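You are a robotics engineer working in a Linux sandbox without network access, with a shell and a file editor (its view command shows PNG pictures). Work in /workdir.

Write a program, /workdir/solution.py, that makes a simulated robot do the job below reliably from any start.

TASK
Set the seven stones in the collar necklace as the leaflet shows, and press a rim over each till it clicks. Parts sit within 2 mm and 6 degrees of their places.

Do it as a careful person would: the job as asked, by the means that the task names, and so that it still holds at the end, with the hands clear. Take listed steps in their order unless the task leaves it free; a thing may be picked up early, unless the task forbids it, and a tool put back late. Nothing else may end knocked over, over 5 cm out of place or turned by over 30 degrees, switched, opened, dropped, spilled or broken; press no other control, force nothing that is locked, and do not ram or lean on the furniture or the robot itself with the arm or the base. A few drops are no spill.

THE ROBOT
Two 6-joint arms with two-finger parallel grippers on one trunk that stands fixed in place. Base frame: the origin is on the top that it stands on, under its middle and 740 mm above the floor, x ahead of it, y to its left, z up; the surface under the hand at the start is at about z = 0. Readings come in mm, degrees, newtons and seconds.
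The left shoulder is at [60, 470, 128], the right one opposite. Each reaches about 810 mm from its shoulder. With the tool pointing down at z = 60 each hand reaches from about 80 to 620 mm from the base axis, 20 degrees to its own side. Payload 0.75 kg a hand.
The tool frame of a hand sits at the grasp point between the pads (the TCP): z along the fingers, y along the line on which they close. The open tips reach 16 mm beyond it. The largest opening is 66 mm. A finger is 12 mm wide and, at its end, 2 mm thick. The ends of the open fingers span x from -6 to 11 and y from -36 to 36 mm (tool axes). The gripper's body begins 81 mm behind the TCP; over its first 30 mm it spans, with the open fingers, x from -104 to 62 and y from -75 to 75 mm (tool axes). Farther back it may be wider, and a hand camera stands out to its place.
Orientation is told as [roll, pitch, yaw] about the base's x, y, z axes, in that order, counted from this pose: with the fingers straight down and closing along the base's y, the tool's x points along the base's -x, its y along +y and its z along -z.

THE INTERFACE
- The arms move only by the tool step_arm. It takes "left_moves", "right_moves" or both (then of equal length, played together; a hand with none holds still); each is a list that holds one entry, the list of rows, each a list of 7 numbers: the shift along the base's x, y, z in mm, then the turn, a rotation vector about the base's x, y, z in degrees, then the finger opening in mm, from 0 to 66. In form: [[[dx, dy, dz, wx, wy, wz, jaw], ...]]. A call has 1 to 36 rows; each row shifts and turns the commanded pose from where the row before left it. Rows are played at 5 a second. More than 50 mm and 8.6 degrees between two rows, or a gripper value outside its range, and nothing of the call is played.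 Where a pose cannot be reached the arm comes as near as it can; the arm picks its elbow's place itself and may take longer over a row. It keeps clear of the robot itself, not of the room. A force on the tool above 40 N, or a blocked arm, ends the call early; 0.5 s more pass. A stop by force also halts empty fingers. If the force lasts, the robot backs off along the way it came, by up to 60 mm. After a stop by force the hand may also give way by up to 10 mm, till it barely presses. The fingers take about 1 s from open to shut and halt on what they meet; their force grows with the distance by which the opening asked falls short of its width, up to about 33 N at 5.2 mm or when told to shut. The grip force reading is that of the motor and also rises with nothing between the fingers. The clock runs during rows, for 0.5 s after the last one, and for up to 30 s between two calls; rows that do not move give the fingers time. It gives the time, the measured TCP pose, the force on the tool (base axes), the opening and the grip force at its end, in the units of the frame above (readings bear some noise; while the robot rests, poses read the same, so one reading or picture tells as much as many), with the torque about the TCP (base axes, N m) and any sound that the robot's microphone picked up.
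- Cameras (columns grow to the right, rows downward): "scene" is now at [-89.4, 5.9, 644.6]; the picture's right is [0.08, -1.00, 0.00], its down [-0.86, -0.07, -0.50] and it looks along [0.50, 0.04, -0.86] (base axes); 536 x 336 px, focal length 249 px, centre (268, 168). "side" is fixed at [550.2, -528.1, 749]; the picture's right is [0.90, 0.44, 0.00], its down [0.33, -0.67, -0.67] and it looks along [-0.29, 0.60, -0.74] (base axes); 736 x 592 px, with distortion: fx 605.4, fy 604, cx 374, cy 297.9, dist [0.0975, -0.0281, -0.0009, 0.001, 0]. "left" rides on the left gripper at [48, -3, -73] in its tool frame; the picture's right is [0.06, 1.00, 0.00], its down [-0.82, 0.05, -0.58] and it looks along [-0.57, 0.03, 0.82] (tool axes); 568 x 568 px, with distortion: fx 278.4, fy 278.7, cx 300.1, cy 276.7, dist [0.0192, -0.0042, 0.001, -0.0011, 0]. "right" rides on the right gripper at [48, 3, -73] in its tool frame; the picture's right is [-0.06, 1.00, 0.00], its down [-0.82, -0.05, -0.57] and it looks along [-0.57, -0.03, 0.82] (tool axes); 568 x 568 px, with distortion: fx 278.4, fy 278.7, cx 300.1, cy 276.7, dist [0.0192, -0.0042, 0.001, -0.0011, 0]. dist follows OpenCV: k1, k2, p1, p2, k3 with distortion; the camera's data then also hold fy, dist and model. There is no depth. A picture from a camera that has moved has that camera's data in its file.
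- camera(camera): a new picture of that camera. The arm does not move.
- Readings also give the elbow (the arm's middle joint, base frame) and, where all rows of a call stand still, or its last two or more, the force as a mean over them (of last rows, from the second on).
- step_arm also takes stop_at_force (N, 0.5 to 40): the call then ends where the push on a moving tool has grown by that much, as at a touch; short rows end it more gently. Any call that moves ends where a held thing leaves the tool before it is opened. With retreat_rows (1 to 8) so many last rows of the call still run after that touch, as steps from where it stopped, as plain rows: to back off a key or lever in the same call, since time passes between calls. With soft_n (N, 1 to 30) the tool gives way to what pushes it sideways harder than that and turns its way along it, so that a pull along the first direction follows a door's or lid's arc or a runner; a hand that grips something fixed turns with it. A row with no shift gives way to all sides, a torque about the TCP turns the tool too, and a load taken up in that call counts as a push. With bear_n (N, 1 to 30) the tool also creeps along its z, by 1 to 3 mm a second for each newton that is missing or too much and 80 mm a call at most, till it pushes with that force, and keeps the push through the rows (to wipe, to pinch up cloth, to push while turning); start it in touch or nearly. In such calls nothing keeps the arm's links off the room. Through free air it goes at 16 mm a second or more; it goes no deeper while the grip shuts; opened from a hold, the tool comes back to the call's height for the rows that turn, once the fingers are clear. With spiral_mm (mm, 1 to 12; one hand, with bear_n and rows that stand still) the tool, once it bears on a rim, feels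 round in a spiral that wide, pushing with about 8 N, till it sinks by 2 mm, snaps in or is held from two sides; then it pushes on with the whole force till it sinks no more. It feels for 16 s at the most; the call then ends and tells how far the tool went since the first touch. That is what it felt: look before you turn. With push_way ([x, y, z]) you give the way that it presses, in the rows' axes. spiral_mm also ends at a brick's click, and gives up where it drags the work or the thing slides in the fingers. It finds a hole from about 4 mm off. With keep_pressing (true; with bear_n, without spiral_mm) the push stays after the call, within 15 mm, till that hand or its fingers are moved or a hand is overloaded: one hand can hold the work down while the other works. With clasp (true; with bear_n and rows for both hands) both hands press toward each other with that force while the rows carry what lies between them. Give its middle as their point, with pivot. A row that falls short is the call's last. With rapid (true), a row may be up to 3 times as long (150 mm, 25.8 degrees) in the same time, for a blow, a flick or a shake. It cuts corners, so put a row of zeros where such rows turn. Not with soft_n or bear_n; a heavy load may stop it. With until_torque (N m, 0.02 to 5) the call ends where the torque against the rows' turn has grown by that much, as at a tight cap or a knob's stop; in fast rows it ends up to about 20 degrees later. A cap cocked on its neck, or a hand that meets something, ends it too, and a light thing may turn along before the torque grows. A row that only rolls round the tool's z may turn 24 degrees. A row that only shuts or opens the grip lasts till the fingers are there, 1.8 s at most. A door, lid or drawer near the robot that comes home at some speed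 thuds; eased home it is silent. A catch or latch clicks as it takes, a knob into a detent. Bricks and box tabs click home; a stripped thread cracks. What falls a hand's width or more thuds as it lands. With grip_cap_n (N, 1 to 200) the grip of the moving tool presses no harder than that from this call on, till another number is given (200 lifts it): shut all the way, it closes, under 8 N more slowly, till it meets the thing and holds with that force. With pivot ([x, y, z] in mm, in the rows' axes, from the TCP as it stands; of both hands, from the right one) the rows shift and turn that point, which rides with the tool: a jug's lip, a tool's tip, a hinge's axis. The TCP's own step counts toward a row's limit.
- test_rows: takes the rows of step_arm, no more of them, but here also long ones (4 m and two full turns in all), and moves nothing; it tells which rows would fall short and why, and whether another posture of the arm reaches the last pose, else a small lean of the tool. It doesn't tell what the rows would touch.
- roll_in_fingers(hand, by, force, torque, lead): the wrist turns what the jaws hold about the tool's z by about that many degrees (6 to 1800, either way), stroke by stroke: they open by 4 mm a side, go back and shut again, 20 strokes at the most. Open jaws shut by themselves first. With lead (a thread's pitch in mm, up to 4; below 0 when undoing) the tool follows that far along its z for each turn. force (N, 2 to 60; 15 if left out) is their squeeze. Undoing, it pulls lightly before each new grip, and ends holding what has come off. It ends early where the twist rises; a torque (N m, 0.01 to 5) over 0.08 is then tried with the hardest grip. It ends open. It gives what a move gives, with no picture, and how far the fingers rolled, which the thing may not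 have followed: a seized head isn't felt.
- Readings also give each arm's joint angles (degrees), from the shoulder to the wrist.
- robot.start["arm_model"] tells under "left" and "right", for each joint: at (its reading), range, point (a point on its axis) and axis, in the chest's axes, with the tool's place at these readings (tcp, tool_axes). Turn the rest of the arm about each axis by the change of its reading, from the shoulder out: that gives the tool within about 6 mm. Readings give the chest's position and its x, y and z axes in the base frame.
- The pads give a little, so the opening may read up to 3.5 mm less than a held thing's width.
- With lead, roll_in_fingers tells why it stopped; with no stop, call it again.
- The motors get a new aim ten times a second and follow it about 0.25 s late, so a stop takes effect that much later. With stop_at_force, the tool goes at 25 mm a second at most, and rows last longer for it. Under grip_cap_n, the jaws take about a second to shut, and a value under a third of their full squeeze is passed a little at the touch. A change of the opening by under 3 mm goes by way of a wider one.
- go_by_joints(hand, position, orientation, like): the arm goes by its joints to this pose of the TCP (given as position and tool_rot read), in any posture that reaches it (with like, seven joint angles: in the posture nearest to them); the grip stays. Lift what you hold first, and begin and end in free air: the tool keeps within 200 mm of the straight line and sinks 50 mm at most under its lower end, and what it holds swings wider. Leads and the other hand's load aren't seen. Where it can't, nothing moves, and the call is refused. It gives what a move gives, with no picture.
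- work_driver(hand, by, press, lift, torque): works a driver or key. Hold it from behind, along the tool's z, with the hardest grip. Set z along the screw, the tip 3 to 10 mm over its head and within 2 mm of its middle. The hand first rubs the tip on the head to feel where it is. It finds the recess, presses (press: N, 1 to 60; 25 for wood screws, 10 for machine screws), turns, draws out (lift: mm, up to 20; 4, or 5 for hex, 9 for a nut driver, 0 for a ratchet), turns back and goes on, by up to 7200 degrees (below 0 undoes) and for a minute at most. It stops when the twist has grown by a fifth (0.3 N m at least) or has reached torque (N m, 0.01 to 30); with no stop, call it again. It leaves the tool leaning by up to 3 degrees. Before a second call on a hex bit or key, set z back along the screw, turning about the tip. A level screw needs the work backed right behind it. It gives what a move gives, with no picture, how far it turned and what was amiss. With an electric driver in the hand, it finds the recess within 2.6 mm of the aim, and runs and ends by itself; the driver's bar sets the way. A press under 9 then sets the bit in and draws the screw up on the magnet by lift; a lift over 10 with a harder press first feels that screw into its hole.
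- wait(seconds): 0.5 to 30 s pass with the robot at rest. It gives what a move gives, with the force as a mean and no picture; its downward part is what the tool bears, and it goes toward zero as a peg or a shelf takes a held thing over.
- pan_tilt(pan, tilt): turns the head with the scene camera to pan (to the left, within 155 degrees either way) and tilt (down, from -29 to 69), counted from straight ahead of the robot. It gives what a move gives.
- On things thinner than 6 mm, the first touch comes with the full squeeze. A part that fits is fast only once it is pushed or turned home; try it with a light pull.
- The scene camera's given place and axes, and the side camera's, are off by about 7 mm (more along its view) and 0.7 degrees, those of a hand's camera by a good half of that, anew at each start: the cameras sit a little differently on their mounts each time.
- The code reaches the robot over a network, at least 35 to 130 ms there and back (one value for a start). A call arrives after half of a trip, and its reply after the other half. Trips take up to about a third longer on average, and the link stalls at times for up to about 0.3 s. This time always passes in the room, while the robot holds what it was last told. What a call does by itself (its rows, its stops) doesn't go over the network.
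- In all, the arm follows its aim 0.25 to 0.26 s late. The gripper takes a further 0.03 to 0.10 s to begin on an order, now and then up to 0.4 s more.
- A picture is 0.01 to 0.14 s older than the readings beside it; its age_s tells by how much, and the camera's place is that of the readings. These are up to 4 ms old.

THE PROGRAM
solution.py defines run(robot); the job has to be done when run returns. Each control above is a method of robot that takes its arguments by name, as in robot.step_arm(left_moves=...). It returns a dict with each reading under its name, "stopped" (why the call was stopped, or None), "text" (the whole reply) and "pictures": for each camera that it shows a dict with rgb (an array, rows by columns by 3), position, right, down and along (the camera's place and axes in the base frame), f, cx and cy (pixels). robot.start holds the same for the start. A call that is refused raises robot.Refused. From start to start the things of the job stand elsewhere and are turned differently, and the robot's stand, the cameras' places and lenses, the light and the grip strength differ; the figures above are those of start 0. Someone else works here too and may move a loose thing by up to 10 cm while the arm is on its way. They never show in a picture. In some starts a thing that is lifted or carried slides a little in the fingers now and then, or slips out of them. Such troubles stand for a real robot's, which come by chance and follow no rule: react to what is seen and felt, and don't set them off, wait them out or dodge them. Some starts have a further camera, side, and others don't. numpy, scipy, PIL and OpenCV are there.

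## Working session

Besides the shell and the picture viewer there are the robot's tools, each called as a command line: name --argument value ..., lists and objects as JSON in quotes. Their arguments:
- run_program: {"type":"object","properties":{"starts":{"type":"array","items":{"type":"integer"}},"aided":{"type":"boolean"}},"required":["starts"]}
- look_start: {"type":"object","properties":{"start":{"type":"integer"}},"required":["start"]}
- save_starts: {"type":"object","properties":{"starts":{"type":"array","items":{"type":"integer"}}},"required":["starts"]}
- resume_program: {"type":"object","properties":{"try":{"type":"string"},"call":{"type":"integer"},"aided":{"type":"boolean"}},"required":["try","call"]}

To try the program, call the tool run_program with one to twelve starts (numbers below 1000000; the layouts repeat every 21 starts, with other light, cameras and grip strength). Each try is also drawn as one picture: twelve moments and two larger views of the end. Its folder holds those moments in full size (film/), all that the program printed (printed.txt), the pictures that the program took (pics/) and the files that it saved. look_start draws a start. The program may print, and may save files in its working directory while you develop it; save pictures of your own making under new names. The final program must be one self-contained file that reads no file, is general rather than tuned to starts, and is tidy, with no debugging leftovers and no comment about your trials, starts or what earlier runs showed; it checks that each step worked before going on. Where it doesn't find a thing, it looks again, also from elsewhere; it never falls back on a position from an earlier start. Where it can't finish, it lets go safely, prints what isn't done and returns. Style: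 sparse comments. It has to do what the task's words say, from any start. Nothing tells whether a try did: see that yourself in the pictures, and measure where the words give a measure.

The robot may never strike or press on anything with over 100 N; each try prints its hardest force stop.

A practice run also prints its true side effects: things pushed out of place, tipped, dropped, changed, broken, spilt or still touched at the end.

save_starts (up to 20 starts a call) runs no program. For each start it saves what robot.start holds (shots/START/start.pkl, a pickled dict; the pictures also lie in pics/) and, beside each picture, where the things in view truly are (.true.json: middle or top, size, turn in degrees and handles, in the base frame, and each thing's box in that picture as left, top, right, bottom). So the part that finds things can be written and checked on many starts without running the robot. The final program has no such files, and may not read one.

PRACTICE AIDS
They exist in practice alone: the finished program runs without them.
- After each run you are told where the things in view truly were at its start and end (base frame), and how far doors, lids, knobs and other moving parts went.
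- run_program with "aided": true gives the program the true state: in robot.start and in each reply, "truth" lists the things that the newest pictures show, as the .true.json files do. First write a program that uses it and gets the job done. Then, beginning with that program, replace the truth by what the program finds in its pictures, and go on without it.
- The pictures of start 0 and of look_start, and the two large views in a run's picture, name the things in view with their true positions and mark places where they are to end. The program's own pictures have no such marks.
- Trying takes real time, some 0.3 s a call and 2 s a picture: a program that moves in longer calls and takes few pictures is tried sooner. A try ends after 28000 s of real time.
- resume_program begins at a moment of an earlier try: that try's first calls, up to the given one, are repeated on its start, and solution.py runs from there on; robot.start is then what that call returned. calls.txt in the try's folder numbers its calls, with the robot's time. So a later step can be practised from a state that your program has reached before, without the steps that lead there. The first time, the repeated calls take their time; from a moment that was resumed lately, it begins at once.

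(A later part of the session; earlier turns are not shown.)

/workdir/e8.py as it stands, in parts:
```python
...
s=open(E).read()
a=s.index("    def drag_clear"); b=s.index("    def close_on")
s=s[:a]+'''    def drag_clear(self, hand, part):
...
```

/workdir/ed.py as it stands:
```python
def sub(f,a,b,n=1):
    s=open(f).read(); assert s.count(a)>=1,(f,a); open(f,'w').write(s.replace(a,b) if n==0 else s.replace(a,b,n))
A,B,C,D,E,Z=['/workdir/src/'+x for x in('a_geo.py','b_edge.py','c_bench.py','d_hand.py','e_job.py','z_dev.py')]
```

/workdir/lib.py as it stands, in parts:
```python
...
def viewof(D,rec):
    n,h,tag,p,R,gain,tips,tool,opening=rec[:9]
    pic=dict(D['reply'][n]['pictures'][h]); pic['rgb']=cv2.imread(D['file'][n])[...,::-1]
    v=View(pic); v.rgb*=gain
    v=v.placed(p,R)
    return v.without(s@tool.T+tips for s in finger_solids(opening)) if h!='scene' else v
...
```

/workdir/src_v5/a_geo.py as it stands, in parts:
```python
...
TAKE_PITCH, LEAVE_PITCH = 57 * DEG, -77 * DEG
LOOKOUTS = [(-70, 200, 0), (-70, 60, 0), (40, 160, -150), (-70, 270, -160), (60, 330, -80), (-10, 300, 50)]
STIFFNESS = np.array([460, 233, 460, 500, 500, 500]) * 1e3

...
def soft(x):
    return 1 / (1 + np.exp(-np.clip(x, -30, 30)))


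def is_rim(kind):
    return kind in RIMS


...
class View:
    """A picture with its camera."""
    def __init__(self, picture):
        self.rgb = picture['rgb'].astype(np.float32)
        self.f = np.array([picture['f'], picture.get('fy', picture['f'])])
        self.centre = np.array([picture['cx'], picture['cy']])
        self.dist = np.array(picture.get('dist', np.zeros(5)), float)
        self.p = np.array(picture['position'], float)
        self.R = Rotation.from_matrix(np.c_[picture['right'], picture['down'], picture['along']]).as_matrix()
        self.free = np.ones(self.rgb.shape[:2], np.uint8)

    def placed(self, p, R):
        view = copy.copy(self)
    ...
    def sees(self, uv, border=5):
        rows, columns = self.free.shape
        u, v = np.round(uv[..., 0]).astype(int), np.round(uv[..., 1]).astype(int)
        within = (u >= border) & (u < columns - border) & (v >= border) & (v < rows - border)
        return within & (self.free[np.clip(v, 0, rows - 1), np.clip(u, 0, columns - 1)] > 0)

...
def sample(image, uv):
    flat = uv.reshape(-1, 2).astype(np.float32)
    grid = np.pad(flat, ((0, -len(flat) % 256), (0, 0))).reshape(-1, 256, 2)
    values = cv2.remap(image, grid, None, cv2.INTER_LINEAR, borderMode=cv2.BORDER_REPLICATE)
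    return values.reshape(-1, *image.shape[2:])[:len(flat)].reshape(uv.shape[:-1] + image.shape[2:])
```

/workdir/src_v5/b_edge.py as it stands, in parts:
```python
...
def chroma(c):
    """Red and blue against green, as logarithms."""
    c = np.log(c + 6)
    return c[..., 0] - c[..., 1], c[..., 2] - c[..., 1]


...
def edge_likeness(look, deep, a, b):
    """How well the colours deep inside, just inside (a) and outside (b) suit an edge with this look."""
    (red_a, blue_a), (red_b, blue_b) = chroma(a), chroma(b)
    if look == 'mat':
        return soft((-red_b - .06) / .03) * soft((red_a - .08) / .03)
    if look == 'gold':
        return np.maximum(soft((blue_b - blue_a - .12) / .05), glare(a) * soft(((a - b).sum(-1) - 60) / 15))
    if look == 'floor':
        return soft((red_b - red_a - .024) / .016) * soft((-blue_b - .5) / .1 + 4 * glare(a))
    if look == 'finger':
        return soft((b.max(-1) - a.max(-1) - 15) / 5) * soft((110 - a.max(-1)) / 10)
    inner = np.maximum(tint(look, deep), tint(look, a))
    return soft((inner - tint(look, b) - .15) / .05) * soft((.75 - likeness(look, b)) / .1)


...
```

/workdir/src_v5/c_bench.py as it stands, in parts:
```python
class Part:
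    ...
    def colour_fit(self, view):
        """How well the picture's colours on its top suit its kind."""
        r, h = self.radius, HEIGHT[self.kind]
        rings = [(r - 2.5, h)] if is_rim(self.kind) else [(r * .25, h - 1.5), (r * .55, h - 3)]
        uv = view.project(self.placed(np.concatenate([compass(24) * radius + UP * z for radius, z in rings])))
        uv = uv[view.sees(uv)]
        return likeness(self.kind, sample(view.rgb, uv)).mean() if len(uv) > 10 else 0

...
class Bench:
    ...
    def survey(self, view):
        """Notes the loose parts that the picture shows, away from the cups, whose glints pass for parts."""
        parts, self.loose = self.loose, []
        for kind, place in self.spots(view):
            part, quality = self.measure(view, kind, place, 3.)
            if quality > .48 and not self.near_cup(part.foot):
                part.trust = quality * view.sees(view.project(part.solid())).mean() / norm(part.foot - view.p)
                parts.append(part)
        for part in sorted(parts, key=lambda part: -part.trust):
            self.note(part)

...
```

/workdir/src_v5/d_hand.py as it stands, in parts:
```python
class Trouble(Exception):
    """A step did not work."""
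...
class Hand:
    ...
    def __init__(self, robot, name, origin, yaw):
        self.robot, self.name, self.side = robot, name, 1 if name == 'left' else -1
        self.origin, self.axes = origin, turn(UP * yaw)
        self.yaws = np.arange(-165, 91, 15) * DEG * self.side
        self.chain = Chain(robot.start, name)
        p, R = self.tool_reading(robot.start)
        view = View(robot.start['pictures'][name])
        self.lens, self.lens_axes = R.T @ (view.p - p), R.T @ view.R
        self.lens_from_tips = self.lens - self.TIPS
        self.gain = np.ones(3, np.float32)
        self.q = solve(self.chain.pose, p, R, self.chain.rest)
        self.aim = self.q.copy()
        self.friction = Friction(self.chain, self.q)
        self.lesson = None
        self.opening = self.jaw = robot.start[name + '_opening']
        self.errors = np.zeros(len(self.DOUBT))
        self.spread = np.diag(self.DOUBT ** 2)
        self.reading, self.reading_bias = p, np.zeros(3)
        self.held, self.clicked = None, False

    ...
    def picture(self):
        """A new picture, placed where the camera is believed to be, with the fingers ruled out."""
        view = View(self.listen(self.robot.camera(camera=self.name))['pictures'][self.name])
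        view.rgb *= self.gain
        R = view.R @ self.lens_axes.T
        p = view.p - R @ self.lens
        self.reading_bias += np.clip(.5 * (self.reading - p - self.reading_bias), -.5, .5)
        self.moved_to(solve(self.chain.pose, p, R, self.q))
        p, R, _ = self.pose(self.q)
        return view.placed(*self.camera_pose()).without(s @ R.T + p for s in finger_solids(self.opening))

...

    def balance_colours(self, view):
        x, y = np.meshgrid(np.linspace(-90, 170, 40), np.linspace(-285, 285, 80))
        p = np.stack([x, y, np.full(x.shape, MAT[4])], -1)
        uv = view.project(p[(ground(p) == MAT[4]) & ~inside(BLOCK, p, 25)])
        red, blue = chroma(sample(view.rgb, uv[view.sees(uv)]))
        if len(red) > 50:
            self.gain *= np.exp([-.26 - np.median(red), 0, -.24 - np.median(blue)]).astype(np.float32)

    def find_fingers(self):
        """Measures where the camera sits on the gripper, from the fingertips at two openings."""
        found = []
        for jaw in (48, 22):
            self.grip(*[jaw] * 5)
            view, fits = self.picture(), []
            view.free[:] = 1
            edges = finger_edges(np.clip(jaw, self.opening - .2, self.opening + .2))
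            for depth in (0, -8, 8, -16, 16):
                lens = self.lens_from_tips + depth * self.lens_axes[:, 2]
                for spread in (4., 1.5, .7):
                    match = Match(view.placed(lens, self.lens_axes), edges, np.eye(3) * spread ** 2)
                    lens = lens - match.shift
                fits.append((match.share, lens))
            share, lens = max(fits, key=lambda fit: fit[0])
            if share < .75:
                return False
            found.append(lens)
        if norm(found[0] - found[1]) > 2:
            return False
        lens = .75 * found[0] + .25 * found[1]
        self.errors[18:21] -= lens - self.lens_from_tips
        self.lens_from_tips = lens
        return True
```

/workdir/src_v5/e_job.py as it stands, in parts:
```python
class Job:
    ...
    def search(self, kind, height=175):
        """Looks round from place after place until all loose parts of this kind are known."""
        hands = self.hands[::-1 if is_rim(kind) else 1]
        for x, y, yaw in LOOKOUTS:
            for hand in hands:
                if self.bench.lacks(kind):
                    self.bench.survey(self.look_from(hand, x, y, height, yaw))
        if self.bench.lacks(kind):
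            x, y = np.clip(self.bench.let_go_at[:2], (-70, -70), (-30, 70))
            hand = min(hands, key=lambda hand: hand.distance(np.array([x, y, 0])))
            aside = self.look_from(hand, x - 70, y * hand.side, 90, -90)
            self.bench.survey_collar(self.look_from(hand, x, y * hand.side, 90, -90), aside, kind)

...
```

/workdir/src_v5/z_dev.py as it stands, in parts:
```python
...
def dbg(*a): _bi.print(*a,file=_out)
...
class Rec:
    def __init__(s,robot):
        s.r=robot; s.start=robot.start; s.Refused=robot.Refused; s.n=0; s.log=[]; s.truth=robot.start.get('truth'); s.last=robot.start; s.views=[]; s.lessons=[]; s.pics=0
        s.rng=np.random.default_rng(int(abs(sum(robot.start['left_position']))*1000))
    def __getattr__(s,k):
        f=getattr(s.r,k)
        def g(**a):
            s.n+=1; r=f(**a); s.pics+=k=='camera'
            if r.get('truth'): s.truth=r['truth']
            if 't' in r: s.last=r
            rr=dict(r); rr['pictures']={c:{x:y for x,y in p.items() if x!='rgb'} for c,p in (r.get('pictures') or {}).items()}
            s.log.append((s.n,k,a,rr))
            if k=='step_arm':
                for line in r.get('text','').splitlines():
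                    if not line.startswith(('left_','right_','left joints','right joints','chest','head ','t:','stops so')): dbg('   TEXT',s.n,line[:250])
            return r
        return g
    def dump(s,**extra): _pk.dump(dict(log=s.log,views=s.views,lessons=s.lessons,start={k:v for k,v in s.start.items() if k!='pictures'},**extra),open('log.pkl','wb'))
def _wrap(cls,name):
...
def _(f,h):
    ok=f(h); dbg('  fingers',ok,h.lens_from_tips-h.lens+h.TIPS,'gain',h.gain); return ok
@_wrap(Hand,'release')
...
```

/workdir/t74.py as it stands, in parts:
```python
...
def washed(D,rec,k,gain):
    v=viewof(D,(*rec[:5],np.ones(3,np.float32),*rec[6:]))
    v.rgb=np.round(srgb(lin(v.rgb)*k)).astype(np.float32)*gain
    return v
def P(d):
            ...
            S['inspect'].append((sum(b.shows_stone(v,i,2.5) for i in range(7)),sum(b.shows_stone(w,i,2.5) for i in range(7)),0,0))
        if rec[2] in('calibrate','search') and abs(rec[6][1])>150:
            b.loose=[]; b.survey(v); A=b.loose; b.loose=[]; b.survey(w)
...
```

```bash
cd /workdir; cp -r src src_v6pre; python - <<'P'
from ed import *
import glob
def anyf(a,b):
    fs=[f for f in (A,B,C,D,E) if a in open(f).read()]; assert len(fs)==1,(a,fs); sub(fs[0],a,b)
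anyf("""        self.free = np.ones(self.rgb.shape[:2], np.uint8)
""","""        self.free = np.ones(self.rgb.shape[:2], np.uint8)
        self.dazzled = False
""")
anyf("""        return soft((-red_b - .06) / .03) * soft((red_a - .08) / .03)
""","""        return soft((-red_b - .06) / .03) * np.maximum(soft((red_a - .08) / .03), soft((a[..., 0] - 238) / 4))
""")
anyf('''        """How well the picture's colours on its top suit its kind."""
''','''        """How well the picture's colours on its top suit its kind."""
        if view.dazzled:
            return 1
''')
anyf('''        parts, self.loose = self.loose, []
''','''        if view.dazzled:
            return
        parts, self.loose = self.loose, []
''')
anyf("""        self.gain = np.ones(3, np.float32)
""","""        self.gain, self.dazzled = np.ones(3, np.float32), False
""")
anyf("""        view.rgb *= self.gain
""","""        view.rgb *= self.gain
        view.dazzled = self.dazzled
""")
anyf("""    def balance_colours(self, view):
""",'''    def balance_colours(self, view):
        """Sets the colours by the mat. An overexposed camera is trusted for outlines alone."""
''')
anyf("""        red, blue = chroma(sample(view.rgb, uv[view.sees(uv)]))
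        if len(red) > 50:
            self.gain *= np.exp([-.26 - np.median(red), 0, -.24 - np.median(blue)]).astype(np.float32)
""","""        mat = sample(view.rgb, uv[view.sees(uv)])
        self.dazzled = len(mat) > 50 and np.median(mat[:, 1]) > 150
        if len(mat) > 50 and not self.dazzled:
            red, blue = chroma(mat)
            self.gain *= np.exp([-.26 - np.median(red), 0, -.24 - np.median(blue)]).astype(np.float32)
""")
anyf("""            view.free[:] = 1
""","""            view.rgb *= min(1, 45 / (np.median(view.rgb[view.free == 0]) + 1))
            view.free[:] = 1
""")
anyf("""        hands = self.hands[::-1 if is_rim(kind) else 1]
""","""        hands = [hand for hand in self.hands[::-1 if is_rim(kind) else 1] if not hand.dazzled]
        if not hands:
            raise Trouble('both hand cameras are overexposed')
""")
anyf("""LOOKOUTS = [(-70, 200, 0), (-70, 60, 0), (40, 160, -150), (-70, 270, -160), (60, 330, -80), (-10, 300, 50)]
""","""LOOKOUTS = [(-70, 200, 0), (-70, 60, 0), (40, 160, -150), (-70, 270, -160), (60, 330, -80), (-10, 300, 50),
            (-40, 0, -80), (30, 20, -80), (-70, -20, -60)]
""")
sub(Z,"DROP=0\n","DROP=0\nWASH={}\n")
sub(Z,"""            if r.get('truth'): s.truth=r['truth']
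""","""            if r.get('truth'): s.truth=r['truth']
            if k=='camera' and a['camera'] in s.wash:
                p=r['pictures'][a['camera']]; x=p['rgb']/255.; x=np.clip(np.where(x<.04045,x/12.92,((x+.055)/1.055)**2.4)*s.wash[a['camera']],0,1)
                p['rgb']=np.round(255*np.where(x<.0031308,x*12.92,1.055*x**(1/2.4)-.055)).astype(np.uint8)
""")
sub(Z,"""    def __getattr__(s,k):""","""        s.wash={}
        if WASH and robot.start['pictures']['left']['rgb'].mean()<190:
            s.wash={('left','right')[int(s.rng.integers(2))]:float(s.rng.uniform(*WASH))}; dbg('PRINT wash',s.wash)
    def __getattr__(s,k):""")
sub(Z,"s.rng=np.random.default_rng(int(abs(sum(robot.start['left_position']))*1000))\n        s.wash","s.rng=np.random.default_rng(int(abs(sum(robot.start['left_position']))*1000))\n        s.wash")
sub(Z,"'gain',h.gain)","'gain',h.gain,'dazzled',h.dazzled)")
sub(Z,"dict(log=s.log,","dict(wash=s.wash,log=s.log,")
sub('/workdir/lib.py',"    v=View(pic); v.rgb*=gain\n","    v=View(pic); v.rgb*=gain; v.dazzled=False\n")
sub('/workdir/t74.py',"""astype(np.float32)*gain
""","""astype(np.float32)*gain; v.dazzled=k>2
""")
sub('/workdir/t74.py',"""        if rec[2] in('calibrate','search') and abs(rec[6][1])>150:""","""        if 0:""")
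P
sed -n 8,16p src/z_dev.py; (python t74.py 8 6 > /tmp/k2 & python t74.py 5.5 6 > /tmp/k4; wait); cut -c1-200 /tmp/k2; cut -c1-200 /tmp/k4
```

```text
def dbg(*a): _bi.print(*a,file=_out)
def print(*a): dbg('PRINT',*a); _bi.print(*a)
class Rec:
    def __init__(s,robot):
        s.r=robot; s.start=robot.start; s.Refused=robot.Refused; s.n=0; s.log=[]; s.truth=robot.start.get('truth'); s.last=robot.start; s.views=[]; s.lessons=[]; s.pics=0
        s.rng=np.random.default_rng(int(abs(sum(robot.start['left_position']))*1000))
        s.wash={}
        if WASH and robot.start['pictures']['left']['rgb'].mean()<190:
            s.wash={('left','right')[int(s.rng.integers(2))]:float(s.rng.uniform(*WASH))}; dbg('PRINT wash',s.wash)
inspect                n=  8 norm [6. 7.] wash [7. 7. 7.] d [0. 0. 0.] [0. 0. 0. 0.]
load carnelian         n= 12 norm [0.86 0.93] wash [0.86 0.87 0.92] d [0.04 0.09 0.09] [0. 0. 0. 0.]
load lapis             n= 12 norm [0.85 0.94] wash [0.73 0.81 0.9 ] d [0.07 0.14 0.17] [0. 0. 0. 0.]
load large rim         n=  6 norm [0.69 0.72] wash [0.65 0.66 0.68] d [0.09 0.14 0.17] [0. 0. 0. 0.]
load medium rim        n= 12 norm [0.52 0.61] wash [0.54 0.58 0.62] d [0.11 0.22 0.5 ] [0. 0. 0. 0.]
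load moonstone         n= 12 norm [0.79 0.91] wash [0.51 0.54 0.83] d [0.17 0.31 0.43] [0. 0. 0. 0.]
load small rim         n= 24 norm [0.65 0.75] wash [0.69 0.76 0.81] d [0.08 0.14 0.18] [0. 0. 0. 0.]
load turquoise         n=  6 norm [0.91 0.94] wash [0.76 0.82 0.92] d [0.44 0.69 0.91] [0. 0. 0. 0.]
loc calibrate          n= 18 norm [0.79 0.86] wash [0.35 0.56 0.69] d [0.45 1.11 1.34] [0.11 0.24 0.36 0.44]
loc insert             n=109 norm [0.38 0.69] wash [0.24 0.39 0.53] d [0.14 0.46 1.46] [0.   0.18 0.45 1.07]
loc inspect_stones     n=  5 norm [0.85 0.85] wash [0.54 0.61 0.73] d [0.22 0.74 0.93] [0.42 0.44 0.63 0.75]
loc pick               n= 56 norm [0.45 0.63] wash [0.18 0.23 0.37] d [0.16 0.42 0.51] [0.   0.12 0.61 2.34]
loc put_down           n= 10 norm [0.42 0.56] wash [0.21 0.33 0.37] d [0.29 0.51 0.52] [0.03 0.16 0.39 0.4 ]
loc search             n=  6 norm [0.84 0.85] wash [0.5  0.6  0.79] d [0.36 1.02 1.14] [0.01 0.11 0.19 0.2 ]
shows carnelian        n= 12 norm [0.84 0.94] wash [0.7  0.78 0.95] d [0.15 0.74 0.97] [1. 1. 1. 1.]
shows lapis            n= 12 norm [0.92 0.98] wash [0.92 0.93 0.98] d [0.04 0.23 0.86] [1. 1. 1. 1.]
shows moonstone        n= 12 norm [0.86 0.95] wash [0.66 0.69 0.91] d [0.2  0.79 0.89] [1. 1. 1. 1.]
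shows turquoise        n=  6 norm [0.94 0.98] wash [0.94 0.95 0.98] d [0.1  0.26 0.41] [1. 1. 1. 1.]
sight carnelian        n= 12 norm [0.95 0.99] wash [0.81 0.89 0.98] d [0.06 0.31 0.55] [0. 0. 0. 0.]
sight lapis            n= 12 norm [0.91 0.98] wash [0.8  0.87 0.97] d [0.04 0.19 0.46] [0. 0. 0. 0.]
sight large rim        n=  6 norm [0.63 0.73] wash [0.73 0.74 0.76] d [0.12 0.2  0.24] [0. 0. 0. 0.]
sight medium rim       n= 12 norm [0.55 0.66] wash [0.74 0.74 0.75] d [0.15 0.51 0.86] [0. 0. 0. 0.]
sight moonstone        n= 12 norm [0.97 1.  ] wash [0.56 0.57 0.92] d [0.05 0.42 0.45] [0. 0. 0. 0.]
sight small rim        n= 24 norm [0.63 0.74] wash [0.61 0.65 0.75] d [0.17 0.41 0.91] [0. 0. 0. 0.]
sight turquoise        n=  5 norm [0.94 0.97] wash [0.8  0.82 0.97] d [0.01 0.37 0.48] [0. 0. 0. 0.]
inspect                n=  8 norm [6. 7.] wash [7. 7. 7.] d [0. 0. 0.] [0. 0. 0. 0.]
load carnelian         n= 12 norm [0.86 0.93] wash [0.88 0.9  0.92] d [0.02 0.06 0.08] [0. 0. 0. 0.]
load lapis             n= 12 norm [0.85 0.94] wash [0.73 0.86 0.92] d [0.04 0.1  0.12] [0. 0. 0. 0.]
load large rim         n=  6 norm [0.69 0.72] wash [0.65 0.67 0.7 ] d [0.03 0.09 0.12] [0. 0. 0. 0.]
load medium rim        n= 12 norm [0.52 0.61] wash [0.53 0.55 0.62] d [0.07 0.18 0.48] [0. 0. 0. 0.]
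load moonstone         n= 12 norm [0.79 0.91] wash [0.6  0.76 0.9 ] d [0.06 0.14 0.2 ] [0. 0. 0. 0.]
load small rim         n= 24 norm [0.65 0.75] wash [0.65 0.71 0.76] d [0.05 0.08 0.11] [0. 0. 0. 0.]
load turquoise         n=  6 norm [0.91 0.94] wash [0.79 0.85 0.96] d [0.26 0.61 0.88] [0. 0. 0. 0.]
loc calibrate          n= 18 norm [0.79 0.86] wash [0.55 0.68 0.81] d [0.48 1.01 1.02] [0.09 0.18 0.33 0.42]
loc insert             n=109 norm [0.38 0.69] wash [0.29 0.42 0.57] d [0.11 0.28 0.94] [0.   0.12 0.34 0.99]
loc inspect_stones     n=  5 norm [0.85 0.85] wash [0.62 0.72 0.87] d [0.25 0.41 0.43] [0.18 0.31 0.5  0.56]
loc pick               n= 56 norm [0.45 0.63] wash [0.22 0.31 0.44] d [0.11 0.34 0.65] [0.   0.11 0.5  0.97]
loc put_down           n= 10 norm [0.42 0.56] wash [0.38 0.4  0.47] d [0.19 0.31 0.44] [0.03 0.15 0.42 0.44]
loc search             n=  6 norm [0.84 0.85] wash [0.64 0.73 0.85] d [0.47 0.85 0.94] [0.01 0.07 0.15 0.16]
shows carnelian        n= 12 norm [0.84 0.94] wash [0.73 0.82 0.96] d [0.12 0.31 0.84] [1. 1. 1. 1.]
shows lapis            n= 12 norm [0.92 0.98] wash [0.92 0.93 0.98] d [0.02 0.07 0.12] [1. 1. 1. 1.]
shows moonstone        n= 12 norm [0.86 0.95] wash [0.75 0.86 0.94] d [0.07 0.68 0.86] [1. 1. 1. 1.]
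shows turquoise        n=  6 norm [0.94 0.98] wash [0.97 0.98 0.98] d [0.06 0.16 0.17] [1. 1. 1. 1.]
sight carnelian        n= 12 norm [0.95 0.99] wash [0.88 0.89 0.98] d [0.04 0.18 0.49] [0. 0. 0. 0.]
sight lapis            n= 12 norm [0.91 0.98] wash [0.86 0.92 0.98] d [0.03 0.09 0.15] [0. 0. 0. 0.]
sight large rim        n=  6 norm [0.63 0.73] wash [0.76 0.77 0.8 ] d [0.12 0.16 0.17] [0. 0. 0. 0.]
sight medium rim       n= 12 norm [0.55 0.66] wash [0.7  0.72 0.77] d [0.12 0.26 0.49] [0. 0. 0. 0.]
sight moonstone        n= 12 norm [0.97 1.  ] wash [0.59 0.63 1.  ] d [0.05 0.27 0.36] [0. 0. 0. 0.]
sight small rim        n= 24 norm [0.63 0.74] wash [0.64 0.67 0.75] d [0.13 0.36 0.76] [0. 0. 0. 0.]
sight turquoise        n=  5 norm [0.94 0.97] wash [0.86 0.9  0.97] d [0.01 0.19 0.29] [0. 0. 0. 0.]
```

```bash
cd /workdir; sed -i 's/^WASH={}/WASH=(3,8)/' src/z_dev.py; ./mk.sh; grep -n "^WASH\|^DROP" solution.py
```

```text
1369:DROP=0
1370:WASH=(3,8)
```

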